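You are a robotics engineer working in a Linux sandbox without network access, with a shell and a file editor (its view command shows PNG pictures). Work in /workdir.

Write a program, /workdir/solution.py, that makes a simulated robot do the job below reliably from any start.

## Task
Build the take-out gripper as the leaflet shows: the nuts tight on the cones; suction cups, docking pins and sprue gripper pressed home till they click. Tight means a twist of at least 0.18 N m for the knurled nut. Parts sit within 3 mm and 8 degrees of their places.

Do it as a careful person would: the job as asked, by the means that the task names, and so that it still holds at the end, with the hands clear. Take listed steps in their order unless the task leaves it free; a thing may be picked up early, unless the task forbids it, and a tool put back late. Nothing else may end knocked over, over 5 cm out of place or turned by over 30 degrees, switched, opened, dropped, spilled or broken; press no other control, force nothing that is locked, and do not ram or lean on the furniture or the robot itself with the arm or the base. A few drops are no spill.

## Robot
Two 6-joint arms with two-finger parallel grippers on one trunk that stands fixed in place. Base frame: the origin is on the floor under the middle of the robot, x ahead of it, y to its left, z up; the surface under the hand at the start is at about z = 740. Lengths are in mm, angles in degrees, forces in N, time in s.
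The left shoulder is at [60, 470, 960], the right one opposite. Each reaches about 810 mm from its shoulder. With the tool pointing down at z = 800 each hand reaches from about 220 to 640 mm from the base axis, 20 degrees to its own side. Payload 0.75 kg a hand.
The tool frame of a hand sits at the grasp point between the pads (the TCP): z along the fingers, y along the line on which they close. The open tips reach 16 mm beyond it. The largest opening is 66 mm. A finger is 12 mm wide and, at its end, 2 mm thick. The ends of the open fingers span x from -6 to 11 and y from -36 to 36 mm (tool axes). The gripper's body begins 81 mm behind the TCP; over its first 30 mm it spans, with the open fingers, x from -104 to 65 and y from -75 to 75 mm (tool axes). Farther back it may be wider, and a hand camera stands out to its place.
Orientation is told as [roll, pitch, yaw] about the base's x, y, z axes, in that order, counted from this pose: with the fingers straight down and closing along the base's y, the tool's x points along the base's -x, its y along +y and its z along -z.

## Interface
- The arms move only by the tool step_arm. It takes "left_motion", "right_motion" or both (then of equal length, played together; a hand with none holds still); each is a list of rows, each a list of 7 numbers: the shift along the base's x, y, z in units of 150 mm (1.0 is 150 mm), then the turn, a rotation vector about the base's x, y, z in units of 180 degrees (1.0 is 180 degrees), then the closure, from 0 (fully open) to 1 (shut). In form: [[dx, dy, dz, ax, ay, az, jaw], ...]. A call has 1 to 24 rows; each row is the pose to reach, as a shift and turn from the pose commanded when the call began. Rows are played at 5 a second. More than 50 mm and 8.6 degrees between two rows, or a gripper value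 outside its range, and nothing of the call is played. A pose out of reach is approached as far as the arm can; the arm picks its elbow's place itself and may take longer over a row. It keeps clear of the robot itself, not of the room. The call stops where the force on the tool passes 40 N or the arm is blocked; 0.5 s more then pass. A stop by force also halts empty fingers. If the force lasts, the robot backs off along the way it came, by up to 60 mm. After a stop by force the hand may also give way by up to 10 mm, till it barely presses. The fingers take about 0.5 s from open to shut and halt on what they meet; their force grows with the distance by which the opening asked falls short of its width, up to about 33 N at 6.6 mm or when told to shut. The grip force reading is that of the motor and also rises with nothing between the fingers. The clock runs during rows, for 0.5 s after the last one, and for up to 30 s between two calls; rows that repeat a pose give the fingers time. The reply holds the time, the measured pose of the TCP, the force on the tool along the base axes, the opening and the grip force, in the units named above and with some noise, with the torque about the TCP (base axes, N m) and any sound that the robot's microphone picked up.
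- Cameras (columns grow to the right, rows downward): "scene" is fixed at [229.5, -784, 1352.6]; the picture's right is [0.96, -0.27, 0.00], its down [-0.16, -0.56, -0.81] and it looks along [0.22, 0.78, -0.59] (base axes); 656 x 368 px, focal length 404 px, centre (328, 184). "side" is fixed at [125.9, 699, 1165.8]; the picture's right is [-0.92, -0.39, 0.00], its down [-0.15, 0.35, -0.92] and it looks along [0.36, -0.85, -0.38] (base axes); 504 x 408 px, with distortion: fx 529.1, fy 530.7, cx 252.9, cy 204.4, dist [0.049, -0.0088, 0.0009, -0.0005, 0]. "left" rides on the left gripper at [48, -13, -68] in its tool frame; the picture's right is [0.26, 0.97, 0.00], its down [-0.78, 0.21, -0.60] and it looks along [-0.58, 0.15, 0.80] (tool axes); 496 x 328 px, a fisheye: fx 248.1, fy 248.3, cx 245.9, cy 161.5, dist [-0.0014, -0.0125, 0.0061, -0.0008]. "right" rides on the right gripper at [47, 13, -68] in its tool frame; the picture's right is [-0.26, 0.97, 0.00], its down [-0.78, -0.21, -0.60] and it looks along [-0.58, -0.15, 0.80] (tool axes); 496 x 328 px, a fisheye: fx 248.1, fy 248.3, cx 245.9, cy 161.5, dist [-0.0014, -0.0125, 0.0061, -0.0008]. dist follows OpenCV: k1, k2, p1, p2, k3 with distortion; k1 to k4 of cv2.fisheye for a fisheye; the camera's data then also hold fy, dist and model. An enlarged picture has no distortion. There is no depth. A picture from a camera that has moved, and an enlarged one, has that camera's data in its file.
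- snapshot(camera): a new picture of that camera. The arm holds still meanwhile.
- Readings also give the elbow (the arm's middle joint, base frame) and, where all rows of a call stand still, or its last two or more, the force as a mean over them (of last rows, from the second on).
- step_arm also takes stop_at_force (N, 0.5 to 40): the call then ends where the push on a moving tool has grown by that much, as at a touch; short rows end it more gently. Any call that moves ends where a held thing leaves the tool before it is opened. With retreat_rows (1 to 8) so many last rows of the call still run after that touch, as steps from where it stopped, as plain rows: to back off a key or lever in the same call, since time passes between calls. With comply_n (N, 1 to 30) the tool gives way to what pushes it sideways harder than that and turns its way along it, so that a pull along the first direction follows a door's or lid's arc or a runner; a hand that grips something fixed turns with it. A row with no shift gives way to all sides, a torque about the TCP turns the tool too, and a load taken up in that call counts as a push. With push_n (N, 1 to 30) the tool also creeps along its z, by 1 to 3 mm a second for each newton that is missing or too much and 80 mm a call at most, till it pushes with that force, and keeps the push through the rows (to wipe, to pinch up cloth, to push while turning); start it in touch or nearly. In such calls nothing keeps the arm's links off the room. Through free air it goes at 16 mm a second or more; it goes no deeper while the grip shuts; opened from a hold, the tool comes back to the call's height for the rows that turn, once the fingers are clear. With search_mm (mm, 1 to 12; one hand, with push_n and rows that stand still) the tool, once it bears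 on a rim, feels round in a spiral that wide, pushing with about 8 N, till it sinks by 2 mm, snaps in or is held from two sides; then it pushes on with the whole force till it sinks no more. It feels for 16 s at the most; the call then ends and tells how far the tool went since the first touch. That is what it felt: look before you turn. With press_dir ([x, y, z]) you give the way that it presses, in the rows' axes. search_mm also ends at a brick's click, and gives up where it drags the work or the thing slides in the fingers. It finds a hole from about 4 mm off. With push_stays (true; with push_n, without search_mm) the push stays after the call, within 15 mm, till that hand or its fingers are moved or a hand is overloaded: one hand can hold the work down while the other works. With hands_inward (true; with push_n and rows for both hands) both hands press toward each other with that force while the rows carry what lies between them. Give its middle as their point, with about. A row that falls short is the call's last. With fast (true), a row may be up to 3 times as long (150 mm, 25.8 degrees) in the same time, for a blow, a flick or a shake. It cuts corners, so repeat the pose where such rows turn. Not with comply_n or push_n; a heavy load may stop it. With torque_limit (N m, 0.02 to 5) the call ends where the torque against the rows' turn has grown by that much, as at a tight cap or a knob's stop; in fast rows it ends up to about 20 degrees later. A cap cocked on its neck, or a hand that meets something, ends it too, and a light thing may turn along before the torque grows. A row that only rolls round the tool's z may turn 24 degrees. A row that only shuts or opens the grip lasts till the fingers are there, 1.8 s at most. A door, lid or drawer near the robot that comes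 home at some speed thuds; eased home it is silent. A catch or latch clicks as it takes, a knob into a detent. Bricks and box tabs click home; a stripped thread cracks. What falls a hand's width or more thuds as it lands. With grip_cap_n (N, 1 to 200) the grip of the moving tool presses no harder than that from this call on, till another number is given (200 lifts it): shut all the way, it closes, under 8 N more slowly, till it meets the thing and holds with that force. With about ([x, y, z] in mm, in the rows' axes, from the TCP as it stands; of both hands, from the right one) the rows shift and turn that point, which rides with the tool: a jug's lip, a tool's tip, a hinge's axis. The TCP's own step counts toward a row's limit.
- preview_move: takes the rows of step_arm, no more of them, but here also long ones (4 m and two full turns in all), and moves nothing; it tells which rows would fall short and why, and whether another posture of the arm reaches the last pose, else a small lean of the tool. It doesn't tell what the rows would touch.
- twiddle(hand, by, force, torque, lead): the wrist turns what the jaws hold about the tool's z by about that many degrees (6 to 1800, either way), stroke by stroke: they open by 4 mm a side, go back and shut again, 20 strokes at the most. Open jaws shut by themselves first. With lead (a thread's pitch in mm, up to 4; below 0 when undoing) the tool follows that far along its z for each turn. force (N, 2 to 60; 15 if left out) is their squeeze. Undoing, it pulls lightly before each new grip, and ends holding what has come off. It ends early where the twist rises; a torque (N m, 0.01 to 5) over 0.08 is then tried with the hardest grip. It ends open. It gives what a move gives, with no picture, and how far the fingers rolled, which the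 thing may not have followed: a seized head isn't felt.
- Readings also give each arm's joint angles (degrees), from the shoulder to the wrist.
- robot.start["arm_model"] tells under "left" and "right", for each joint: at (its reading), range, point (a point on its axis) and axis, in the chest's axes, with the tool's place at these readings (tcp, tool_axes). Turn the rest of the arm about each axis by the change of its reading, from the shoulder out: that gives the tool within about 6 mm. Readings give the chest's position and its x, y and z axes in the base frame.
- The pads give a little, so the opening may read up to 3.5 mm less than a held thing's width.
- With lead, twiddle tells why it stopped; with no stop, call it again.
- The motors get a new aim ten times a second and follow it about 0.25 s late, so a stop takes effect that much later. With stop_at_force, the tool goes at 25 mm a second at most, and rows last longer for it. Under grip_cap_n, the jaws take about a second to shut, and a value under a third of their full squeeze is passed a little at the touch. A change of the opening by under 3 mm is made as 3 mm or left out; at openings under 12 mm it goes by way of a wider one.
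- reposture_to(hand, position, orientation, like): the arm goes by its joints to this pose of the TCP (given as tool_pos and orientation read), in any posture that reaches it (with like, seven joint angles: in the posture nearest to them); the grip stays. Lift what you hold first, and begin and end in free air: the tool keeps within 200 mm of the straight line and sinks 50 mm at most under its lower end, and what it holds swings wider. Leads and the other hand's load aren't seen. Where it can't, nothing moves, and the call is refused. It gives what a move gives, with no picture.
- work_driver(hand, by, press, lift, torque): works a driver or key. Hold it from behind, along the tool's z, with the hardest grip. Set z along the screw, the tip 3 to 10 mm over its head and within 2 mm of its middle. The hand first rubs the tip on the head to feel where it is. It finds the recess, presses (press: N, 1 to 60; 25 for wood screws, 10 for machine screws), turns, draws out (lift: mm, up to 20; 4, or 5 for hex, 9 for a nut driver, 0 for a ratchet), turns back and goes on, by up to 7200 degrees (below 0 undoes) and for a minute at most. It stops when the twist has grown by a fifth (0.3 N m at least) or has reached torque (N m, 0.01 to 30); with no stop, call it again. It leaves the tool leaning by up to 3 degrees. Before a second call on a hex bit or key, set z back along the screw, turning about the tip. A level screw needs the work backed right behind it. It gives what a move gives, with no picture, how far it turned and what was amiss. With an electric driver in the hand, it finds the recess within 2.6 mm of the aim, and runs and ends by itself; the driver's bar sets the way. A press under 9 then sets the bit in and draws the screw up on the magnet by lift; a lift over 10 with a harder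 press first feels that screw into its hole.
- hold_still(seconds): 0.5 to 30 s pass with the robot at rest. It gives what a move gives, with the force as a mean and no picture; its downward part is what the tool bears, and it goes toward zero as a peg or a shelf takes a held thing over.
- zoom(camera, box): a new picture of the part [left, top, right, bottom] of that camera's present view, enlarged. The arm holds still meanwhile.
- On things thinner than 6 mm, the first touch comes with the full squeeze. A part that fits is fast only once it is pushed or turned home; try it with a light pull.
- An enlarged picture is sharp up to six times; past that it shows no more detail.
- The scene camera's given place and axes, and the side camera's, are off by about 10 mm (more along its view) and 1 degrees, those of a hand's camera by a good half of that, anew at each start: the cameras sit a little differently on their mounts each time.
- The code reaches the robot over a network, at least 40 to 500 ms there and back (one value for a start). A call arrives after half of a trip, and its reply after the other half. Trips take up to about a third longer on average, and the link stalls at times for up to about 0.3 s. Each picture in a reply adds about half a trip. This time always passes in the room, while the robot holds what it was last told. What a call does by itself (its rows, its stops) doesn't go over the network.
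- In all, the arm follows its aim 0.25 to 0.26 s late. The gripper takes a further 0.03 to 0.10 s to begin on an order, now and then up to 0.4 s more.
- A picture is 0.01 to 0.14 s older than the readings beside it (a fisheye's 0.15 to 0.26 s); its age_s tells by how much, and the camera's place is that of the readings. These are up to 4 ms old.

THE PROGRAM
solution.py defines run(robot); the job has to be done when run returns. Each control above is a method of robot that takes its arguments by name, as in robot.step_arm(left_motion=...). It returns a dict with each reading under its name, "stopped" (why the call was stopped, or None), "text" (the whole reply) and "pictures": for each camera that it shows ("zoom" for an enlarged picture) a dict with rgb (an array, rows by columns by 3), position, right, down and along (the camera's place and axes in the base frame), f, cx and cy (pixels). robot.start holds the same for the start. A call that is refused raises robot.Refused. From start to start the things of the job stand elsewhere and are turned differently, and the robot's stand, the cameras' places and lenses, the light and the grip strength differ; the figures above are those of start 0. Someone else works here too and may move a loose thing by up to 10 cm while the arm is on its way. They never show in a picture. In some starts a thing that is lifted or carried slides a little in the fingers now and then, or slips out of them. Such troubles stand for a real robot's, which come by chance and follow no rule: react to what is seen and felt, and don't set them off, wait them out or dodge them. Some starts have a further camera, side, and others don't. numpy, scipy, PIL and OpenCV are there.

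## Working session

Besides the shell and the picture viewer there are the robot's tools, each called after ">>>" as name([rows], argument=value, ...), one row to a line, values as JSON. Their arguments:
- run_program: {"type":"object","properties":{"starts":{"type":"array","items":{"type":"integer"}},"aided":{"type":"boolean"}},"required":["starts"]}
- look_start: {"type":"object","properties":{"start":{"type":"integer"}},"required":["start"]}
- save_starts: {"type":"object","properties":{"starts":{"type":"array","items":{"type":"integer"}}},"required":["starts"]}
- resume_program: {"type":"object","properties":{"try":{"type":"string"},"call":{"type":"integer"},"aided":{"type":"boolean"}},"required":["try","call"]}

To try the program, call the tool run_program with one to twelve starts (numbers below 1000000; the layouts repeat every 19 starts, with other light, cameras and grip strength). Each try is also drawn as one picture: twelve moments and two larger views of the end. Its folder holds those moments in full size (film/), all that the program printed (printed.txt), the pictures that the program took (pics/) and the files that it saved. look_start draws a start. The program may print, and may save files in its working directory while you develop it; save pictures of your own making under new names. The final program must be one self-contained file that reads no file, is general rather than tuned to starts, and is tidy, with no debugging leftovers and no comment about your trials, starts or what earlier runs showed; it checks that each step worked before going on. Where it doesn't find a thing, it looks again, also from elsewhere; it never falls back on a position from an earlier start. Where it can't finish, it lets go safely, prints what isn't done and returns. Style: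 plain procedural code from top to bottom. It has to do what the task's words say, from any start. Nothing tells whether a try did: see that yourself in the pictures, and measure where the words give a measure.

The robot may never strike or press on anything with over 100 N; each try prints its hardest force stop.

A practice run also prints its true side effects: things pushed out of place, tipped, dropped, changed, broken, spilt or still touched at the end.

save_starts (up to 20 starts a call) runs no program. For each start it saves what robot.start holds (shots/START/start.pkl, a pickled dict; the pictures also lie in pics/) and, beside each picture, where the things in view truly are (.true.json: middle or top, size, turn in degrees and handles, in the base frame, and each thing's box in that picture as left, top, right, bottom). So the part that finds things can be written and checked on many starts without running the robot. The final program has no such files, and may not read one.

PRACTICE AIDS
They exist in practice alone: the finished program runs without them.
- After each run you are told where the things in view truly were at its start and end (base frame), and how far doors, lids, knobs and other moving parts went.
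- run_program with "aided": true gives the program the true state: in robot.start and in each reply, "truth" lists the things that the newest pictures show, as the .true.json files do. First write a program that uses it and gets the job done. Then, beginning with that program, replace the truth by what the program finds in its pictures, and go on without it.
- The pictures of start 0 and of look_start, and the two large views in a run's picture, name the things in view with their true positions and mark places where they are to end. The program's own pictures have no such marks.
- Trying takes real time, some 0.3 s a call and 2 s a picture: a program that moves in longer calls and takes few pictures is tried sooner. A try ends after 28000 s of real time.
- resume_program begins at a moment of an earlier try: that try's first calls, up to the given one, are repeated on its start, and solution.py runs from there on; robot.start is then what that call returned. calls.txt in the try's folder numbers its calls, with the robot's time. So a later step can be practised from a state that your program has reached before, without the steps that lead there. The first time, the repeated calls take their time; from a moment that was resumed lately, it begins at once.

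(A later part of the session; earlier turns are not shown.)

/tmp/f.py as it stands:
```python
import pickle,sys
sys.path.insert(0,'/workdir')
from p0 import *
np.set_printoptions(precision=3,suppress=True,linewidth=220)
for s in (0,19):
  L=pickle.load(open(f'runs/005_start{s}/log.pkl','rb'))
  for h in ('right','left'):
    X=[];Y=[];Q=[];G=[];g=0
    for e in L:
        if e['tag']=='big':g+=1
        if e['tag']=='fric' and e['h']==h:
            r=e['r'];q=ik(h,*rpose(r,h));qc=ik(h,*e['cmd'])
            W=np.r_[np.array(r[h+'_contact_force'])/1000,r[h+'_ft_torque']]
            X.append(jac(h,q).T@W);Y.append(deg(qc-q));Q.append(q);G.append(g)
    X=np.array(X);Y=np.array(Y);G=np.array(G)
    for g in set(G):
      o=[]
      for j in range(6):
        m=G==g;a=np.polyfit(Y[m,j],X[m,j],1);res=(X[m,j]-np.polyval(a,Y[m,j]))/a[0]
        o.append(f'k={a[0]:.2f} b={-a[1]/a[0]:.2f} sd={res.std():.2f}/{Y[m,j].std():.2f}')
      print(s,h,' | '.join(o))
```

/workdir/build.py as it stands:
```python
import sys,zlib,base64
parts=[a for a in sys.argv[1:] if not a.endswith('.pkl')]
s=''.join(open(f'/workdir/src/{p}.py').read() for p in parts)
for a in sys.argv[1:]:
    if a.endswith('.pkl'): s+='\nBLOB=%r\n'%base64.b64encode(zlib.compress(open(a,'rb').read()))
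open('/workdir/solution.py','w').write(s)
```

```bash
cd /workdir && cat src/c.py src/d.py
```

```text
# ---------------------------------------------------------------- room for the hand

# Radius and height of the cylinder that encloses each kind of part.
BULK = {"cone": (17.0, 22.0), "nut": (13.3, 14.0), "cup": (14.0, 26.0), "sprue": (11.0, 81.0), "pin": (8.0, 83.0)}
RACK_OFFSET, RACK_HALF = np.array([-135.0, -140.0, -40.0]), np.array([22.0, 82.0, 10.0])
LEAFLET_HALF_WIDTH, LEAFLET_DEPTH, LEAFLET_HEIGHT, LEAFLET_LEAN, LEAFLET_LIP = 210.0, 193.0, 265.0, rad(27), 7.0
DECK_CENTRE, DECK_HALF = np.array([-30.0, 0.0, 670.0]), np.array([212.0, 620.0, 205.0])
FINGERTIP = np.array([2.6, 0.0, 16.0])


def box_points(low, high, pitch):
    axes = [np.linspace(a, b, int((b - a) / pitch) + 2) for a, b in zip(low, high)]
    points = np.stack(np.meshgrid(*axes), -1).reshape(-1, 3)
    return points[((points == low) | (points == high)).any(1)]


def finger_points():
    """Points on one finger, with y counted outward from its pad."""
    points = []
    for s in (0, 3, 7, 12, 17, 23, 30, 37, 45, 53, 61, 69, 78, 88):
        half = 5.5 + 0.326 * min(s, 69)
        for y in (0.08 * s, min(2 + 0.44 * s, 27)):
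            points += [FINGERTIP + (x, y, -s) for x in np.linspace(-half, half, int(half / 4.5) + 2)]
    return np.array(points)


FINGER = finger_points()
FINGER_ENDS = 2 * int((FINGER[:, 2] > FINGERTIP[2] - 20).sum())
HAND_BODY = np.vstack([box_points((-20, -77, -112), (20, 77, -81), 16),
                       box_points((-40, -35, -200), (40, 35, -112), 25),
                       [(x, y, z) for y in (-22, -11, 0, 11, 22) for x, z in
                        ((61, -71), (71, -81), (49, -78), (35, -83), (65, -110), (-102, -94), (-83, -104),
                         (-64, -112), (-111, -117), (-45, -112), (-100, -140))]])


def hand_points(opening):
    """Points on the hand, those on the ends of the fingers first."""
    finger = FINGER + [0, opening / 2, 0]
    return np.vstack([np.stack([finger, finger * [1, -1, 1]], 1).reshape(-1, 3), HAND_BODY])


def part_points(kind, foot, R):
    radius, height = BULK[kind]
    return np.vstack([circle(foot + z * R[:, 2], radius, 10, R)[0] for z in (0, height / 2, height)])


def box_distance(points, centre, R, half):
    local = np.tensordot(R.T, points - centre, (1, -1))
    d = [np.abs(x) - size for x, size in zip(local, half)]
    return np.sqrt(sum(np.maximum(x, 0) ** 2 for x in d)) + np.minimum(np.max(d, 0), 0)


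def plate_distance(points):
    return box_distance(points, on_plate(np.array([0, 0, -25.0])), about_z(W.plate[3]), np.r_[PLATE_HALF, 25.0])


def leaflet_distance(points):
    x, y, z = np.moveaxis((points - [*W.leaflet[:2], TABLE_Z]) @ about_z(W.leaflet[2]), -1, 0)
    in_front = z * np.sin(LEAFLET_LEAN) - x * np.cos(LEAFLET_LEAN)
    return np.max([in_front, np.abs(y) - LEAFLET_HALF_WIDTH, x - LEAFLET_DEPTH, z - LEAFLET_HEIGHT], 0) - 3


def posts(skip=()):
    """Upright cylinders on the table and the plate: x, y, radius, top."""
    found = [(*on_plate(stud)[:2], 5.0, W.plate[2] + STUD_HEIGHT) for stud in STUDS]
    found += [(*shoulder[:2], 95.0, 1020.0) for shoulder in SHOULDER.values()]
    for part in W.parts:
        if not any(part is other for other in skip):
            radius, height = BULK[part.kind]
            found.append((*part.foot[:2], radius, part.foot[2] + height))
    return np.array(found)


def clearance(points, skip=(), ends=0):
    """The least distance from each set of points to anything; the first few may come close to what is below."""
    table = points[..., 2] - TABLE_Z
    plate = plate_distance(points)
    table[..., :ends] += 30
    plate[..., :ends] += 30 * (points[..., :ends, 2].min(-1, keepdims=True, initial=1e4) > W.plate[2])
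    d = np.min([table, plate, box_distance(points, on_plate(RACK_OFFSET), about_z(W.plate[3]), RACK_HALF),
                box_distance(points, DECK_CENTRE, LEVEL, DECK_HALF), leaflet_distance(points)], 0).min(-1)
    low, high = points.reshape(-1, 3).min(0), points.reshape(-1, 3).max(0)
    for x, y, radius, top in posts(skip):
        if low[2] - 30 < top and (np.abs((low + high)[:2] / 2 - (x, y)) < (high - low)[:2] / 2 + radius + 30).all():
            side, above = np.hypot(points[..., 0] - x, points[..., 1] - y) - radius, points[..., 2] - top
            gap = np.hypot(np.maximum(side, 0), np.maximum(above, 0)) + np.minimum(np.maximum(side, above), 0)
            d = np.minimum(d, gap.min(-1))
    return d


def placed(points, p, R):
    """Points of the tool in the base frame, for a pose or a stack of poses."""
    return p[..., None, :] + points @ np.swapaxes(R, -1, -2)


def moving_points(hand):
    """The hand as it is now, with what it holds."""
    arm = W.arm[hand]
    points = hand_points(arm.gap)
    if arm.held:
        points = np.vstack([points, part_points(arm.held.kind, arm.grip.foot, arm.grip.R)])
    return points


def within_reach(hand, p, R, margin=2.0):
    """The position drawn toward the shoulder as far as the arm needs."""
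    w = p - HAND_LENGTH * R[:, 2] - SHOULDER[hand] - W.arm[hand].model[14:17]
    room = np.sqrt(max((REACH - margin) ** 2 - w[2] ** 2, 1.0))
    return p - np.r_[unit(w[:2]), 0] * max(0.0, np.hypot(w[0], w[1]) - room)


def travel(hand, p, R, rest=1):
    """Go from one free pose to another, over whatever stands between."""
    arm = W.arm[hand]
    points, skip, (p0, R0) = moving_points(hand), [arm.held], true_pose(hand)
    goal = joints_for(hand, p, R)
    ends = clearance(placed(points, np.array([p0, p]), np.array([R0, R])), skip)
    best = None
    for height in (0, 860, 900, 940, 990, 1050):
        stops = [joints_for(hand, within_reach(hand, np.r_[a[:2], height], axes), axes)
                 for a, axes in ((p0, R0), (p, R)) if a[2] < height - 5]
        path = stops + [goal]
        poses = [true_pose(hand, a + (b - a) * t) for a, b in zip([arm.q] + stops, path)
                 for t in np.linspace(0, 1, int(np.abs(b - a).max() / rad(3)) + 2)]
        away = np.array([[norm(x - p0), norm(x - p)] for x, _ in poses])
        wanted = np.minimum((ends - 2 + 0.15 * away).min(1), 22.0)
        spare = (clearance(placed(points, *map(np.array, zip(*poses))), skip) - wanted).min()
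        if best is None or spare > best[0]:
            best = spare, path
        if spare >= 0:
            break
    if best[0] < -1: log('   TRAVEL spare', best[0], ends)  #D
    drive(hand, best[1], rest=rest)


def park(hand):
    p = np.array([300.0, np.sign(SHOULDER[hand][1]) * 500, 960.0])
    if norm(true_pose(hand)[0] - p) > 40:
        travel(hand, p, attitude(bearing(hand, p), rad(10)), rest=0)


def use(hand):
    """Get the other arm out of the way."""
    park(HANDS[1 - HANDS.index(hand)])


# ---------------------------------------------------------------- planning

# For each kind: the opening that passes over it, the heights at which it is gripped, the height over
# the plate at which its foot meets the stud or the hole, and the height at which it is let go.
OPENING = {"cone": 44.0, "nut": 36.0, "cup": 38.0, "sprue": 34.0, "pin": 28.0}
GRIP_HEIGHTS = {"cone": (0,), "nut": (0,), "cup": (15, 22), "sprue": (33, 50), "pin": (48, 62)}
ENTRY = {"cone": STUD_HEIGHT, "nut": STUD_HEIGHT, "cup": STUD_HEIGHT, "sprue": 0.0, "pin": 0.0}
HOME = {"cone": 0.0, "nut": 22.0, "cup": 46.0, "sprue": -12.0, "pin": -13.0}
THREAD_START, THREAD_PITCH = 31.0, 1.5
TILTS = rad([0, 10, -10, 20, -20, 27, -27, 33, -33, 39, -39, 45, -45])
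SPINS = np.array([about_z(angle) for angle in rad(np.arange(0, 360, 10))])
HOOK_HEIGHT = {"cone": 19.5, "nut": 11.5, "cup": 22.0}
ROOMY, TIGHT, BARELY = 12.0, 4.0, 0.0
NEVER = -1000.0


def make_grip(kind, tilt, height, aside=0.0, cost=0.0):
    """How a part sits in the hand: its foot and its axes in the tool frame."""
    R = attitude(0, tilt)
    height = max(height, 2.5 + abs(5.5 * np.sign(tilt) - aside) * abs(np.sin(tilt)) + 5 * np.cos(tilt))
    pads = FINGERTIP + (aside, 0, -10 if height > 30 else -5)
    return SimpleNamespace(kind=kind, foot=pads - height * R[2], R=R.T, cost=cost + 4 * abs(tilt) + 0.2 * (tilt < 0))


GRIPS = {kind: sorted((make_grip(kind, tilt, height, aside, 2.5 * k + abs(aside))
                       for k, height in enumerate(heights) for tilt in TILTS for aside in (0, -2.5, 2.5)),
                      key=lambda grip: grip.cost) for kind, heights in GRIP_HEIGHTS.items()}


def tool_pose(grip, foot, R):
    """The pose of the tool that has its part at this foot with these axes."""
    axes = R @ grip.R.T
    return foot - axes @ grip.foot, axes


def list_places():
    points = {"cone": STUDS, "nut": STUDS, "sprue": HOLES[1:2], "cup": STUDS, "pin": HOLES[::2]}
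    return [SimpleNamespace(kind=kind, point=point + HOME[kind] * UP, turn=0.0, final=True)
            for kind in points for point in points[kind]]


def open_places(kind):
    return [place for place in W.places if place.kind == kind and not any(part.place is place for part in W.parts)]


def place_pose(place):
    return on_plate(place.point), about_z(W.plate[3] + place.turn)


def stack_under(foot):
    return [part for part in W.parts if norm((part.foot - foot)[:2]) < 8]


def strain(hand, p, R):
    """A little for each awkward thing in a posture."""
    q = np.abs(np.degrees(joints_for(hand, p, R))).T
    return (0.05 * np.maximum(0, stretch(hand, p, R) - 565) + 0.08 * np.maximum(0, 28 - q[4])
            + 0.002 * q[5] + 0.03 * np.maximum(0, q[5] - 145) + 0.004 * q[3])


def rate_spins(hand, grip, foot, R, rise, least):
    """For each spin of a grip about the part's axis, how well the hand can be there; 0 is best."""
    p, axes = tool_pose(grip, foot, R @ SPINS)
    reach = REACH if least >= TIGHT else UTMOST_REACH
    able = reachable(hand, p + rise * UP, axes, reach) & reachable(hand, p, axes, reach)
    room = np.full(len(SPINS), NEVER)
    if able.any():
        room[able] = clearance(placed(hand_points(OPENING[grip.kind]), p[able], axes[able]), stack_under(foot), FINGER_ENDS)
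    return np.where(room >= least, -(ROOMY - np.minimum(room, ROOMY)) ** 2 / ROOMY - strain(hand, p, axes), NEVER)


def rate_taking(hand, grip, part, least):
    return rate_spins(hand, grip, part.foot, part.R, 40.0, least)


def rate_putting(hand, grip, place, least):
    rise = ENTRY[place.kind] - place.point[2] + 8 if place.point[2] > -20 else 20.0
    return rate_spins(hand, grip, *place_pose(place), rise, least)


def plan_transfer(part, place, least, memo):
    """The best way to carry a part to a place, or just to take it up, in one grip; None if there is none."""
    def rated(rate, hand, grip, thing):
        key = hand, id(grip), id(thing), least
        if key not in memo:
            memo[key] = thing, rate(hand, grip, thing, least)
        return memo[key][1]

    best = None
    for grip in GRIPS[part.kind]:
        if best and best.score > -grip.cost - 0.5:
            break
        for hand in HANDS:
            taking = rated(rate_taking, hand, grip, part)
            if taking.max() == NEVER:
                continue
            putting = rated(rate_putting, hand, grip, place) if place else np.zeros(len(SPINS))
            if part.kind == "sprue":
                putting = np.maximum(putting, np.roll(putting, len(SPINS) // 2))
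            else:
                putting = putting.max()
            scores = taking + putting - grip.cost
            if scores.max() > (best.score if best else NEVER / 2):
                p, R = tool_pose(grip, part.foot, part.R @ SPINS[scores.argmax()])
                best = SimpleNamespace(score=scores.max(), part=part, place=place, hand=hand, p=p, R=R, shift=None)
    return best


def moved(part, foot, R):
    return SimpleNamespace(**dict(vars(part), foot=foot, R=R))


def resting_places(part):
    """Free places at which a part can be set down on its way, those in easy reach of both arms first."""
    if part.kind in ("sprue", "pin"):
        spots = [SimpleNamespace(kind=part.kind, point=hole - 6 * UP, turn=angle, final=False) for hole in HOLES
                 for angle in rad([0, 45, 90, 135] if part.kind == "sprue" else [0])]
        spots = [spot for spot in spots if all(other is part for other in stack_under(place_pose(spot)[0]))]
    else:
        spots = [SimpleNamespace(kind=part.kind, point=np.array([x, y, TABLE_Z - PLATE_Z]), turn=0.0, final=False)
                 for x in np.arange(-190, 60, 20.0) for y in np.arange(-300, 301, 20.0)]
        shapes = np.array([part_points(part.kind, *place_pose(spot)) for spot in spots])
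        room = clearance(shapes, [part], shapes.shape[1])
        spots = [spot for spot, gap in zip(spots, room) if gap > 24 and place_pose(spot)[0][0] > 260]
    return sorted(spots, key=lambda spot: max(norm(place_pose(spot)[0] - shoulder) for shoulder in SHOULDER.values()))


def plan_relay(part, place, least, memo):
    """A move to a resting place from which the part can go on to its own place."""
    plans, others = [], [other for other in W.parts if other is not part]
    for spot in resting_places(part)[:24]:
        first = plan_transfer(part, spot, least, memo)
        if first:
            parts, W.parts = W.parts, others
            second = plan_transfer(moved(part, *place_pose(spot)), place, TIGHT, memo)
            W.parts = parts
            if second:
                first.score += second.score
                plans.append(first)
        if len(plans) >= 4 and part.kind != "sprue":
            break
    return max(plans, key=lambda plan: plan.score, default=None)


def hook_attitudes():
    """Tool axes at which one corner of the shut fingers is lowest, and that corner."""
    R = np.array([attitude(heading, lean) @ about_z(spin) for heading in rad(np.arange(0, 360, 10))
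                  for lean in rad(np.arange(20, 61, 4)) for spin in rad(np.arange(0, 360, 10))])
    R = R[(np.abs(R[:, 2, 0]) > 0.25) & (np.abs(R[:, 2, 1]) < 0.65)]
    return R, FINGERTIP - np.column_stack([5.5 * np.sign(R[:, 2, 0]), 2 * np.clip(R[:, 2, 1] / 0.4, -1, 1), 0 * R[:, 2, 2]])


def plan_slide(part):
    """How to draw a part out of a tight corner with a corner of the shut fingers in its bore."""
    R, corner = hook_attitudes()
    p = part.foot + HOOK_HEIGHT[part.kind] * UP - np.einsum("nij,nj->ni", R, corner)
    fingers, hooks = hand_points(0), []
    for hand in HANDS:
        able = np.flatnonzero(reachable(hand, p + 12 * UP, R, UTMOST_REACH) & reachable(hand, p, R, UTMOST_REACH))
        able = able[plate_distance(placed(fingers[:2 * len(FINGER):7], p[able], R[able])).min(-1) > -4]
        for some in np.array_split(able, len(able) // 300 + 1) if len(able) else ():
            room = clearance(placed(fingers, p[some], R[some]), [part], FINGER_ENDS)
            scores = np.minimum(room, ROOMY) - 3 * np.abs(R[some, 2, 1]) - strain(hand, p[some], R[some]) / 2
            hooks += [(score, hand, k) for score, k in zip(scores, some)]
    hooks = sorted(hooks, reverse=True)[:60]
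    shape, best = part_points(part.kind, part.foot, LEVEL), None
    parts, W.parts = W.parts, [other for other in W.parts if other is not part]
    for direction in rad(np.arange(0, 360, 15)):
        for length in (30, 45, 60, 80, 100, 125):
            shift = length * about_z(direction)[:, 0]
            way = np.outer(np.linspace(0, 1, length // 10 + 1), shift)
            room = clearance(shape + way[:, None], (), len(shape))
            able = [(score, hand, k) for score, hand, k in hooks if reachable(hand, p[k] + shift + 12 * UP, R[k], UTMOST_REACH)]
            if room.min() < min(room[0], 8) - 1 or not able:
                break
            taking = plan_transfer(moved(part, part.foot + shift, LEVEL), None, 8.0, {})
            if taking:
                for score, hand, k in able[:12]:
                    room = clearance(placed(fingers, p[k] + way, R[k]), (), FINGER_ENDS)
                    score += min(room.min(), ROOMY) - min(room[0], ROOMY) - 0.015 * length + taking.score / 5
                    if best is None or score > best.score:
                        best = SimpleNamespace(score=score, room=room.min(), part=part, hand=hand, p=p[k], R=R[k],
                                               corner=corner[k], shift=shift)
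                break
    W.parts = parts
    return best if best and best.room > BARELY - 3 else None


def choose_pair(kind):
    """The part to go on with and its place, such that all parts of the kind get there with the least trouble."""
    parts, places, memo = loose_parts(kind), open_places(kind), {}
    plans = [[plan_transfer(part, place, TIGHT, memo) for place in places] for part in parts]
    scores = np.array([[plan.score if plan else -25 for plan in row] for row in plans])
    scores -= np.array([[4 * part.setbacks] for part in parts])
    i, j = max(zip(*linear_sum_assignment(scores, maximize=True)), key=lambda pair: scores[pair])
    return parts[i], places[j]


def plan_move(part, place):
    """The next move of a part toward a place: straight there, to a resting place, or a slide."""
    memo = {}
    if plan_transfer(part, None, TIGHT, memo):
        plan = plan_transfer(part, place, TIGHT, memo) or plan_relay(part, place, TIGHT, memo)
        slide = None
    else:
        slide = plan_slide(part) if part.kind in HOOK_HEIGHT else None
        plan = slide if slide and slide.room > TIGHT else None
    plan = (plan or plan_transfer(part, place, 2.0, memo) or plan_relay(part, place, 2.0, memo) or slide
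            or plan_transfer(part, place, BARELY, memo) or plan_relay(part, place, BARELY, memo))
    if plan is None:
        raise Trouble(f"no way was found to bring a {part.kind} to its place")
    return plan


def plan_strokes(foot):
    """The hand, the grip and the longest sweep of spins with which a nut can be turned."""
    plans, count = [], len(SPINS)
    for tilt in TILTS:
        grip = make_grip("nut", tilt, 0, 0.0 if tilt else -1.5)
        for hand in HANDS:
            free = rate_spins(hand, grip, foot, LEVEL, 12.0, 7.0) > -4.5
            q = joints_for(hand, *tool_pose(grip, foot, SPINS))
            joined = free & np.roll(free, 1) & (np.abs(q - np.roll(q, 1, 0)).max(1) < rad(25))
            for first in range(count):
                steps = np.argmin(np.r_[joined[(first - np.arange(30)) % count], False])
                plans.append((steps - 10 * abs(tilt) - 3 * (tilt != 0) - 0.1 * (tilt < 0), steps, hand, grip, first))
    _, steps, hand, grip, first = max((plan for plan in plans if plan[1] >= 2), key=lambda plan: plan[0], default=[0] * 5)
    if not steps:
        raise Trouble("no way was found to turn a nut")
    return hand, grip, first * 2 * np.pi / count, steps * 2 * np.pi / count
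```

```bash
cd /workdir && cat src/e.py src/dev.py src/f.py; cat off.py
```

```text
# ---------------------------------------------------------------- looking about

SIGHT = unit(np.array([0.0, -0.25, 1.0]))       # in the camera's axes, a little above the fingers

# Viewpoints as swing, tilt, flip, distance; and points of the table, for the left arm, as x, y, swing.
CALIBRATION = [(-15, 0, 0, 380), (0, 5, 0, 230), (50, 15, 0, 190), (-50, 25, 0, 190), (0, 35, 0, 170), (45, 30, 1, 200)]
SURVEY = [(290, 110, 0), (570, 110, 20), (570, 350, 0), (320, 350, 0)]


def side(hand):
    return np.sign(SHOULDER[hand][1])


def viewpoint(hand, target, swing, tilt, flip, distance, lowest=0.0):
    """A free tool pose whose camera looks at the target, or None."""
    arm = W.arm[hand]
    R = attitude(bearing(hand, target) - side(hand) * rad(swing), rad(tilt), flip)
    p = target - distance * (R @ arm.mount_R @ SIGHT) - R @ arm.mount_p
    for rise in range(0, 150, 10):
        there = within_reach(hand, p + rise * UP, R)
        if there[2] > lowest and clearance(placed(hand_points(FULL_OPENING), there, R)) > 22:
            return (there, R) if reachable(hand, there, R) else None
    return None


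def in_sight(hand, p, R, points):
    """The share of the points that the hand's camera would see from a pose."""
    arm = W.arm[hand]
    eye = p + R @ arm.mount_p
    rays = points[:, None] + (eye - points)[:, None] * np.linspace(0.01, 1, 40)[None, :, None]
    hidden = np.min([plate_distance(rays), leaflet_distance(rays) + 5, box_distance(rays, DECK_CENTRE, LEVEL, DECK_HALF) + 10], 0)
    return ((hidden.min(1) > 0) & (unit(points - eye) @ (R @ arm.mount_R @ SIGHT) > np.cos(rad(27)))).mean()


def viewpoints(hand, points, distance):
    """Poses from which the points can be seen, the best first."""
    target, rated = points.mean(0), []
    for swing in (0, 30, -30, 60, -60, 90, -90):
        for tilt, flip in ((0, 0), (15, 0), (30, 0), (15, 1), (30, 1), (42, 1)):
            pose = viewpoint(hand, target, swing, tilt, flip, distance)
            if pose:
                ray = pose[0] + pose[1] @ W.arm[hand].mount_p - target
                rated.append((in_sight(hand, *pose, points) + 0.3 * unit(ray)[2] - norm(ray) / 700 - abs(swing) / 2000, pose))
    return [pose for _, pose in sorted(rated, key=lambda entry: -entry[0])]


def look_from(hand, pose):
    travel(hand, *pose, rest=2)
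    return look(hand)


def find_plate(hand):
    """Sight the plate from high up, trying other aims till it is found."""
    guess = W.plate[:3].copy()
    for dx, dy in ((0, 0), (-70, 0), (70, 0), (0, 100), (0, -100), (-70, 100), (-70, -100), (70, 100), (70, -100)):
        pose = viewpoint(hand, guess + (dx, dy, 0), *CALIBRATION[0], lowest=870)
        if pose and sight_plate(look_from(hand, pose), 70 if W.sightings else 180):
            return
    raise Trouble("the base plate was not found")


def calibrate(hand):
    """Fit an arm's error model to views of the plate, then look over its side of the table."""
    use(hand)
    find_plate(hand)
    W.leaflet = np.array([W.plate[0] + 150, W.plate[1], 0.0])
    pictures, sighted = [], 0
    for settings in CALIBRATION[1:] * 2:
        pose = viewpoint(hand, W.plate[:3], *settings, lowest=870)
        if pose and sighted < len(CALIBRATION) - 1:
            view = look_from(hand, pose)
            sighted += bool(sight_plate(view, 60 if sighted < 3 else 0) or sight_plate(view, 60))
            pictures.append((hand, view.picture))
    if sighted < 3:
        raise Trouble(f"the {hand} camera could not make out the base plate")
    for x, y, swing in SURVEY:
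        pose = viewpoint(hand, np.array([x, side(hand) * y, TABLE_Z]), swing, 0, 0, 290, lowest=870)
        if pose:
            pictures.append((hand, look_from(hand, pose).picture))
    return pictures


def survey():
    pictures = calibrate("right") + calibrate("left")
    find_leaflet(make_view(*entry) for entry in pictures)
    for entry in pictures:
        notice(make_view(*entry))
    search(list(SHAPES))


def search(kinds):
    """Look round the plate and then over the table till no part of these kinds is missing."""
    near = [on_plate(np.array([x, y, TABLE_Z - PLATE_Z])) for x, y in
            ((100, 70), (100, -70), (0, 160), (0, -160), (-105, 70), (-105, -70), (130, 200), (130, -200))]
    far = [np.array([x, y, TABLE_Z]) for y in (250, -250, 430, -430) for x in (270, 450, 630)]
    for target in near + far:
        if all(missing(kind) <= 0 for kind in kinds):
            return
        hand = "left" if target[1] > 0 else "right"
        log('search', hand, target, [(k, missing(k)) for k in kinds])  #D
        use(hand)
        for pose in viewpoints(hand, circle(target + 10 * UP, 20.0, 12)[0], 200)[:1]:
            notice(look_from(hand, pose))


def inspect(hand, part, hover):
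    """Find a loose part exactly, from where the hand waits over it if it can be seen from there."""
    points = part_points(part.kind, part.foot, part.R)
    poses = [hover] if in_sight(hand, *hover, points) > 0.85 else []
    for attempt in range(3):
        poses = poses or viewpoints(hand, points, 140)[:8:4]
        if not poses:
            break
        view = look_from(hand, poses.pop(0))
        notice(view)
        if not any(other is part for other in W.parts):
            break
        fit = standing_part(table_view(view, part.kind), part.kind, part.foot, 6)
        log('   inspect', part.kind, part.foot, fit and (fit.foot - part.foot, round(fit.share, 2), round(fit.scale, 1), round(fit.like.seen, 2), round(fit.like.inside, 2), round(fit.like.rim, 2)), truth(part))  #D
        if fit and fit.scale > 1.2:
            part.foot = np.r_[fit.foot[:2], part.foot[2]]
            if part.kind != "sprue":
                return
            angle, clarity = jaw_turn(view, part.foot)
            log('   jaws', np.degrees(angle), clarity)  #D
            part.R = about_z(angle)
            if clarity > 0.7 or attempt == 2:
                return
    forget(part)
    raise Trouble(f"a {part.kind} was not where it had been seen")


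# ---------------------------------------------------------------- handling

HELD_GAP = {"cone": 34.6, "nut": 25.9, "cup": 22.0, "sprue": 20.6, "pin": 15.0}
FEELERS = [(0, 0), (0, 0), (1.6, 0), (-1.6, 0), (0, 1.6), (0, -1.6)]


def grips_it(hand, kind):
    return abs(W.arm[hand].gap - HELD_GAP[kind]) < (6.5 if kind == "cup" else 3.0)


def lifted(hand, p, R, height):
    return within_reach(hand, p + height * UP, R), R


def hover_pose(plan):
    """Where the hand waits, with its fingertips clear of the part's top."""
    top = plan.part.foot[2] + BULK[plan.part.kind][1]
    return lifted(plan.hand, plan.p, plan.R, max(top + 32 - plan.p[2], 25))


def rise(hand, height):
    p, R = true_pose(hand)
    glide(hand, *lifted(hand, p, R, height), step=10, rest=2)


def come_down(hand, p, R, start):
    """Go straight down to a pose from a height over it."""
    arm = W.arm[hand]
    over = p + start * UP if reachable(hand, p + start * UP, R, UTMOST_REACH) else lifted(hand, p, R, start)[0]
    glide(hand, over, R)
    settle(hand, over, R, 1.5, 2)
    friction = arm.friction.copy()
    glide(hand, p + 4 * UP, R, step=8)
    settle(hand, p, R, 1.2, 3)
    say('down', hand, p)  #D
    if norm(true_pose(hand)[0] - p) > 4:
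        arm.friction = friction
        raise Trouble(f"the {hand} fingers met something on their way down")


def see_in_hand(view, doubt):
    """Measure how the held part sits between the fingers; doubt is by how many mm it may have slid."""
    arm = W.arm[view.hand]
    kind, (p, R) = arm.held.kind, true_pose(view.hand, view.q)
    for slid in (doubt, 3 * doubt):
        spread = [slid, 0.5, slid, rad(0.5), rad(1.5 * slid), rad(0.5)]
        fit = fit_part(view, kind, p + R @ arm.grip.foot, R @ arm.grip.R, R, spread, 2.5 * slid, pinched=R[:, 1])
        log('   inhand', kind, arm.grip.foot, fit and (R.T @ (fit.foot - p) - arm.grip.foot, np.degrees(turn_vector(R.T @ fit.R @ arm.grip.R.T)), round(fit.edges.good.mean(), 2), fit.edges.good.sum()))  #D
        if fit and fit.edges.good.mean() > 0.5 and fit.edges.good.sum() > 15:
            arm.grip = SimpleNamespace(kind=kind, foot=R.T @ (fit.foot - p), R=R.T @ fit.R)
            return True
    return False


def take(plan):
    hand, part, arm = plan.hand, plan.part, W.arm[plan.hand]
    hover = hover_pose(plan)
    order_opening(hand, OPENING[part.kind])
    travel(hand, *hover)
    come_down(hand, plan.p, plan.R, hover[0][2] - plan.p[2] - 8)
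    set_opening(hand, 0)
    say('shut', hand, plan.p)  #D
    if not grips_it(hand, part.kind):
        set_opening(hand, OPENING[part.kind])
        raise Trouble(f"the fingers did not shut on the {part.kind}")
    p, R = true_pose(hand)
    arm.held = part
    arm.grip = SimpleNamespace(kind=part.kind, foot=R.T @ (part.foot - p) * (1, 0, 1), R=R.T @ part.R)
    arm.grip.R = turn(np.cross(arm.grip.R[:, 2], arm.grip.R[:, 2] * (1, 0, 1))) @ arm.grip.R
    glide(hand, p + 20 * UP, R, step=7)
    rise(hand, 25)
    see_in_hand(look(hand), 1.5)


def slide(plan):
    """Put a corner of the shut fingers into a part's bore and draw the part over the table."""
    hand, part = plan.hand, plan.part
    order_opening(hand, 0)
    travel(hand, *hover_pose(plan))
    glide(hand, plan.p + 11 * UP, plan.R, step=8)
    glide(hand, plan.p + 7 * UP, plan.R, step=2)
    aim(hand, plan.p + 7 * UP, plan.R, plan.corner, 0.7)
    say('over bore', hand, plan.p)  #D
    glide(hand, plan.p, plan.R, step=2, free=False)
    say('in bore', hand, plan.p)  #D
    shot(part.foot)  #D
    drive(hand, [joints_for(hand, plan.p, plan.R)], rest=1, free=False, push=3.0)
    say('pressing', hand, plan.p)  #D
    glide(hand, plan.p + plan.shift, plan.R, step=5, free=False, push=3.0)
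    say('slid', hand, plan.p + plan.shift)  #D
    p, R = true_pose(hand)
    part.foot = np.r_[(p + R @ plan.corner)[:2], part.foot[2]]
    shot(part.foot)  #D
    glide(hand, *lifted(hand, p, R, 8), step=3, free=False)
    rise(hand, 25)


def foot_height(hand):
    return W.arm[hand].held.foot[2] - W.plate[2]


def press_home(hand, p, R):
    """Push straight down, harder and harder, till the part clicks."""
    W.clicked = False
    for force in (5, 9, 13, 17, 21):
        clicked = W.clicked
        goal = joints_for(hand, np.r_[p[:2], true_pose(hand)[0][2] - 1.5], R)
        drive(hand, [goal] * 2, rest=2, free=False, push=force)
        say(f'push {force} {foot_height(hand):.1f}', hand, p)  #D
        if clicked:
            break
    drive(hand, [W.arm[hand].q] * 2, free=False)
    return W.clicked


def lead_home(hand, place, pose_at):
    """Lower the held part from just over its stud or hole; tells whether it has got where it should."""
    kind, entry = place.kind, ENTRY[place.kind]
    if kind in ("cone", "nut"):
        glide(hand, *pose_at(entry - 8), step=3, free=False)
        say(f'entering {foot_height(hand):.1f}', hand, pose_at(entry - 8)[0])  #D
        if foot_height(hand) > entry - 4:
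            return False
        end = THREAD_START if kind == "nut" else HOME[kind]
        glide(hand, *pose_at(end + 8), step=5, free=False)
        glide(hand, *pose_at(end - 1), step=3, free=False, rest=1)
        if foot_height(hand) > end + 1.5:
            drive(hand, [joints_for(hand, *pose_at(end))] * 2, rest=1, free=False, push=5.0)
            drive(hand, [W.arm[hand].q] * 2, free=False)
        say(f'lowered {foot_height(hand):.1f}', hand, pose_at(end)[0])  #D
        return foot_height(hand) < end + 4
    glide(hand, *pose_at(entry - 3), step=2, free=False)
    say(f'entering {foot_height(hand):.1f}', hand, pose_at(entry - 3)[0])  #D
    if place.final:
        return press_home(hand, *pose_at(HOME[kind]))
    for _ in range(3):
        if foot_height(hand) > place.point[2] + 1.5:
            drive(hand, [joints_for(hand, *pose_at(place.point[2]))] * 2, rest=1, free=False, push=4.0)
    drive(hand, [W.arm[hand].q] * 2, free=False)
    return foot_height(hand) < -3.5


def let_go(hand, place):
    arm = W.arm[hand]
    part, arm.held = arm.held, None
    if place.point[2] > -20:
        part.foot, part.R = place_pose(place)
        part.foot[2] += THREAD_START - HOME["nut"] if part.kind == "nut" else 0
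    else:
        part.foot, part.R = np.r_[part.foot[:2], TABLE_Z], LEVEL
    part.place = place if place.final else None
    set_opening(hand, OPENING[part.kind])
    p, R = true_pose(hand)
    glide(hand, p + 12 * UP, R, step=6)
    rise(hand, max(part.foot[2] + BULK[part.kind][1], W.plate[2] + STUD_HEIGHT if place.final else 0) + 20 - p[2])
    return part


def put(hand, place):
    """Carry the held part to a place and leave it there."""
    arm = W.arm[hand]
    scores = rate_putting(hand, arm.grip, place, BARELY)
    if place.kind == "sprue":
        scores[np.arange(len(SPINS)) % (len(SPINS) // 2) > 0] = NEVER
    if scores.max() == NEVER:
        raise Trouble(f"the {place.kind} can't be brought to its place as it is held")
    spin, offset = SPINS[scores.argmax()], np.zeros(3)

    def pose_at(height):
        foot, R = place_pose(place)
        return tool_pose(arm.grip, foot + offset + (height - place.point[2]) * UP, R @ spin)

    if place.point[2] < -20:
        travel(hand, *lifted(hand, *pose_at(place.point[2]), 35))
        glide(hand, *pose_at(place.point[2] + 6), step=8)
        glide(hand, *pose_at(place.point[2] - 0.5), step=2, free=False, rest=1)
        say('set down', hand, pose_at(place.point[2])[0])  #D
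        return let_go(hand, place)
    entry = ENTRY[place.kind]
    for attempt, feeler in enumerate(FEELERS):
        view = look_from(hand, lifted(hand, *pose_at(entry), 24))
        seen = sight_plate(view)
        see_in_hand(view, 1.0 if attempt == 0 else 2.0)
        offset = np.r_[feeler, 0.0] + (0.7 * seeming_shift(view, seen, place.point + (entry - place.point[2]) * UP) if seen else 0)
        glide(hand, *pose_at(entry + 9), step=6)
        glide(hand, *pose_at(entry + 5), step=2)
        aim(hand, *pose_at(entry + 5), arm.grip.foot)
        log('   aimed', offset, about_z(-W.plate[3]) @ (arm.held.foot - W.plate[:3]) - place.point)  #D
        if lead_home(hand, place, pose_at):
            return let_go(hand, place)
        shot(arm.held.foot)  #D
        glide(hand, *pose_at(entry + 8), step=4, free=False)
    raise Trouble(f"the {place.kind} would not go into its place")


def seeming_shift(view, seen, point):
    """How far from where the model has it a point of the plate appeared in a picture."""
    return view.p + view.R @ seen.R.T @ (point - seen.p) - on_plate(point)


def height_in_place(view, part):
    """The height of a mounted part's foot over the plate, or None where it can't be made out."""
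    fit = fit_part(view, part.kind, part.foot, part.R, LEVEL, [0.5, 0.5, 4.0, FIXED, FIXED, FIXED], 5)
    like = fit and likeness(view, part.kind, fit.foot, fit.R)
    log('   in place', part.kind, fit and (fit.foot - on_plate(part.place.point), round(fit.edges.good.mean(), 2), fit.edges.good.sum(), round(like.inside, 2)), truth(part))  #D
    if fit is None or fit.edges.good.sum() < 12 or fit.edges.good.mean() < 0.3 or like.inside < 0.3:
        return None
    return fit.foot[2] - W.plate[2]


def tighten(nut):
    """Run a nut down its stud, stroke by stroke, till it sits on its cone and the fingers slip round it."""
    hand, grip, first, sweep = plan_strokes(place_pose(nut.place)[0])
    arm, fast = W.arm[hand], {"fast": True} if abs(grip.R[0, 2]) < 0.01 else {}
    log('tighten', hand, np.degrees([np.arcsin(grip.R[0, 2]), first, sweep]))  #D

    def pose_at(spin, height):
        return tool_pose(grip, np.r_[place_pose(nut.place)[0][:2], W.plate[2] + height], about_z(spin))

    def swing(start, end, heights, **options):
        count = int(abs(end - start) / rad(21 if fast else 7.3)) + 1
        way = zip(np.linspace(start, end, count + 1)[1:], np.linspace(*heights, count + 1)[1:])
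        drive(hand, [joints_for(hand, *pose_at(*step)) for step in way], **fast, **options)

    use(hand)
    order_opening(hand, OPENING["nut"] + 4)
    height = nut.foot[2] - W.plate[2]
    sight_plate(look_from(hand, lifted(hand, *pose_at(first, height), STUD_HEIGHT + 18 - height)))
    come_down(hand, *pose_at(first, height), STUD_HEIGHT + 6 - height)
    measured, spare, strokes = None, 0.0, int(np.ceil(rad(235) / sweep))
    sink = THREAD_PITCH * sweep / (2 * np.pi)
    for _ in range(24):
        for _ in range(strokes):
            set_opening(hand, 0)
            if not grips_it(hand, "nut"):
                raise Trouble("the fingers did not shut on the nut")
            lower = max(height - sink, HOME["nut"])
            swing(first, first - sweep, (height, lower), free=False, push=2.0)
            say('stroke', hand, pose_at(first - sweep, lower)[0])  #D
            height = lower
            set_opening(hand, OPENING["nut"] + 4)
            swing(first - sweep, first, (height, height))
            settle(hand, *pose_at(first, height), 1.3, 2)
        nut.foot[2] = W.plate[2] + height
        before, measured = measured, height_in_place(look(hand), nut)
        if measured is None:
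            continue
        height = max(measured, HOME["nut"])
        if before is not None and before < HOME["nut"] + 1.2:
            spare += strokes * sweep
            if spare > rad(460) and before - measured < 0.4 * strokes * sink:
                nut.foot[2], nut.tight = W.plate[2] + HOME["nut"], True
                return rise(hand, STUD_HEIGHT + 18 - height)
    raise Trouble("a nut would not run down its stud")

# ---- development only
import pickle, time, sys
from traceback import format_exc
np.set_printoptions(precision=1, suppress=True, linewidth=250)
LOG = []
LOGFILE = []
class Spy:
    def __init__(s, robot):
        s.robot, s.start, s.Refused, s.n, s.truth = robot, robot.start, robot.Refused, 0, robot.start.get('truth')
        s.txt = open('texts.txt', 'w'); LOGFILE.append(open('log.txt', 'w'))
    def __getattr__(s, name):
        def call(**kw):
            r = getattr(s.robot, name)(**kw); s.n += 1
            if r.get('truth') is not None: s.truth = r['truth']
            if name == 'zoom' and kw['camera'] in HANDS:
                pic = dict(r['pictures']['zoom']); pic['rgb'] = cv2.imencode('.jpg', pic['rgb'], [1, 95])[1]
                LOG.append(dict(n=s.n, hand=kw['camera'], picture=pic, truth=r.get('truth'), state=pickle.dumps({k: v for k, v in state().items() if k != 'sightings'})))
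            short = {k: (v if 'motion' not in k else (len(v), np.round(v[-1], 3).tolist())) for k, v in kw.items()}
            lines = [l for l in r['text'].split('\n') if not l.startswith(('left_', 'right_', 'chest', 'time_s', 'left joints', 'right joints'))]
            s.txt.write(f"{s.n} t={r.get('time_s')} {name} {short} stopped={r.get('stopped')} | {' / '.join(lines)[:400]}\n"); s.txt.flush()
            heard = [l for l in lines if l.startswith('heard') or 'out of reach' in l]
            if heard or r.get('stopped'): log('   !!', heard, r.get('stopped'))
            return r
        return call
def log(*a):
    if LOGFILE: print(f"{W.robot.n:4d} {W.reply.get('time_s', 0):6.0f}", ' '.join(str(x) for x in a).replace('np.float64', '').replace('np.int64', '').replace('array', '').replace('np.float32', ''), file=LOGFILE[0], flush=True)
def state(): return {k: v for k, v in vars(W).items() if k not in ('robot', 'reply')}
def checkpoint(name):
    pickle.dump((W.robot.n, state()), open(f'cp_{name}.pkl', 'wb')); log('CHECKPOINT', name)
def restore(robot, blob):
    import base64, zlib
    n, st = pickle.loads(zlib.decompress(base64.b64decode(blob))); vars(W).update(st); W.robot = robot; robot.n = n; W.reply = robot.start
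def dump(): pickle.dump(LOG, open('log.pkl', 'wb'))
def say(tag, hand, goal=None):
    p, R = true_pose(hand)
    log('  ', tag, 'err', None if goal is None else p - goal, 'F', np.array(W.reply[hand + '_contact_force']), 'Tz', W.reply[hand + '_ft_torque'][2], 'gap', W.arm[hand].gap)
def truth(part):
    T = [t for t in (W.robot.truth or []) if part.kind in t['name']]
    if not T: return ''
    t = min(T, key=lambda t: norm(np.array(t['centre'][:2]) - part.foot[:2])); return 'TRUE', t['centre'], t['yaw'], t['tilt']
def shot(X, half=60):
    cam = 'side' if 'side' in W.cams else 'scene'; p = W.cams[cam]
    d = np.array(X) + 15 * UP - p['position']; z = d @ p['along']
    u, v = p['cx'] + p['f'] * d @ p['right'] / z, p['cy'] + p['f'] * d @ p['down'] / z; w = half * p['f'] / z
    H, Wd = p['shape']
    if SHOTS and 0 < u < Wd and 0 < v < H: W.robot.zoom(camera=cam, box=[float(x) for x in (max(0, u - w), max(0, v - w), min(Wd, u + w), min(H, v + w))]); log('   shot', cam)
SHOTS = True
def keep_cams(robot):
    W.cams = {k: dict({a: b for a, b in p.items() if a != 'rgb'}, shape=p['rgb'].shape[:2]) for k, p in robot.start['pictures'].items()}
def drawfit(view, edges, k=1, im=None):
    if im is None: im = cv2.resize(view.rgb[..., ::-1].astype(np.uint8), None, fx=k, fy=k, interpolation=cv2.INTER_CUBIC)
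    for uv, i in zip(edges.uv, edges.good): cv2.circle(im, tuple(((uv + .5) * k - .5).round().astype(int)), 1, (0, 255, 0) if i else (255, 0, 255), -1)
    return im


# ---------------------------------------------------------------- the job

def holder():
    return next((hand for hand in HANDS if W.arm[hand].held), None)


def advance(kind):
    """Make one move toward having the parts of a kind mounted."""
    if len(loose_parts(kind)) < len(open_places(kind)):
        search([kind])
    if not loose_parts(kind):
        raise Trouble(f"no loose {kind} was found")
    part, place = choose_pair(kind)
    part.setbacks += 1
    plan = plan_move(part, place)
    for _ in range(3):
        log('plan', kind, part.foot, place.point, plan.hand, 'score %.1f' % plan.score, 'shift', plan.shift, 'z', plan.R[:, 2], plan.shift is None and plan.place.point)  #D
        hand, hover = plan.hand, hover_pose(plan)
        use(hand)
        order_opening(hand, OPENING[kind])
        inspect(hand, part, hover)
        plan = plan_move(part, place)
        if plan.hand == hand and norm(hover_pose(plan)[0] - hover[0]) < 40:
            break
    use(plan.hand)
    if plan.shift is not None:
        slide(plan)
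    else:
        take(plan)
        put(plan.hand, plan.place)
        if part.place:
            height_in_place(look(plan.hand), part)
    part.setbacks -= 1


def recover():
    """After trouble: draw back, and set down or write off what was in a hand."""
    for hand in HANDS:
        arm = W.arm[hand]
        if arm.held:
            set_opening(hand, 0)
            if not grips_it(hand, arm.held.kind):
                log('LOST', arm.held.kind, arm.held.foot, arm.gap)  #D
                forget(arm.held)
                arm.held = None
                look(hand)  #D
        if true_pose(hand)[0][2] < 900:
            rise(hand, 40)
        if arm.held:
            for place in open_places(arm.held.kind) + resting_places(arm.held):
                if rate_putting(hand, arm.grip, place, TIGHT).max() > NEVER:
                    put(hand, place)
                    break


def persist(work, done, patience):
    """Repeat a piece of work till it is done, putting up with so many setbacks."""
    setback = False
    for _ in range(40):
        try:
            if setback:
                recover()
            setback = False
            if done():
                return
            work()
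        except Trouble as trouble:
            log('TROUBLE', trouble)  #D
            patience, setback = patience - 1, True
            if patience < 0:
                raise
    raise Trouble("the work made no headway")


def slack_nuts():
    return [part for part in W.parts if part.kind == "nut" and part.place and not part.tight]


def assemble():
    survey()
    checkpoint('survey')  #D
    for kind in ("cone", "nut", "sprue", "cup", "pin"):
        persist(lambda: advance(kind), lambda: not open_places(kind), 8)
        checkpoint(kind)  #D
        if kind == "nut":
            persist(lambda: tighten(slack_nuts()[0]), lambda: not slack_nuts(), 6)
            checkpoint('tight')  #D


def run(robot):
    robot = Spy(robot)  #D
    begin(robot)
    keep_cams(robot)  #D
    try:
        assemble()
    except Trouble as trouble:
        print("Not finished:", trouble)
    except Exception: log(format_exc()); print('CRASH', format_exc()[-300:])  #D
    try:
        for hand in HANDS:
            park(hand)
    finally: dump()  #D
exec(open('/workdir/lib.py').read())
import glob,json
def load(run): return pickle.load(open(glob.glob(f'/workdir/runs/{run}*/log.pkl')[0],'rb'))
def view_of(L,n):
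    e=next(e for e in L if e['n']>=n); vars(W).update(pickle.loads(e['state'])); W.sightings=[]; W.truth=e['truth']
    v=make_view(e['hand'],dict(e['picture'],rgb=cv2.imdecode(e['picture']['rgb'],1))); v.n=e['n']; return v
def bgr(v,g=1.): return (255*(v.rgb[...,::-1]/255.)**g).astype(np.uint8).copy()
```

```bash
cd /workdir && python3 build.py a b b2 c d e dev f && python3 -c "import solution"
```

```text
(no output)
```

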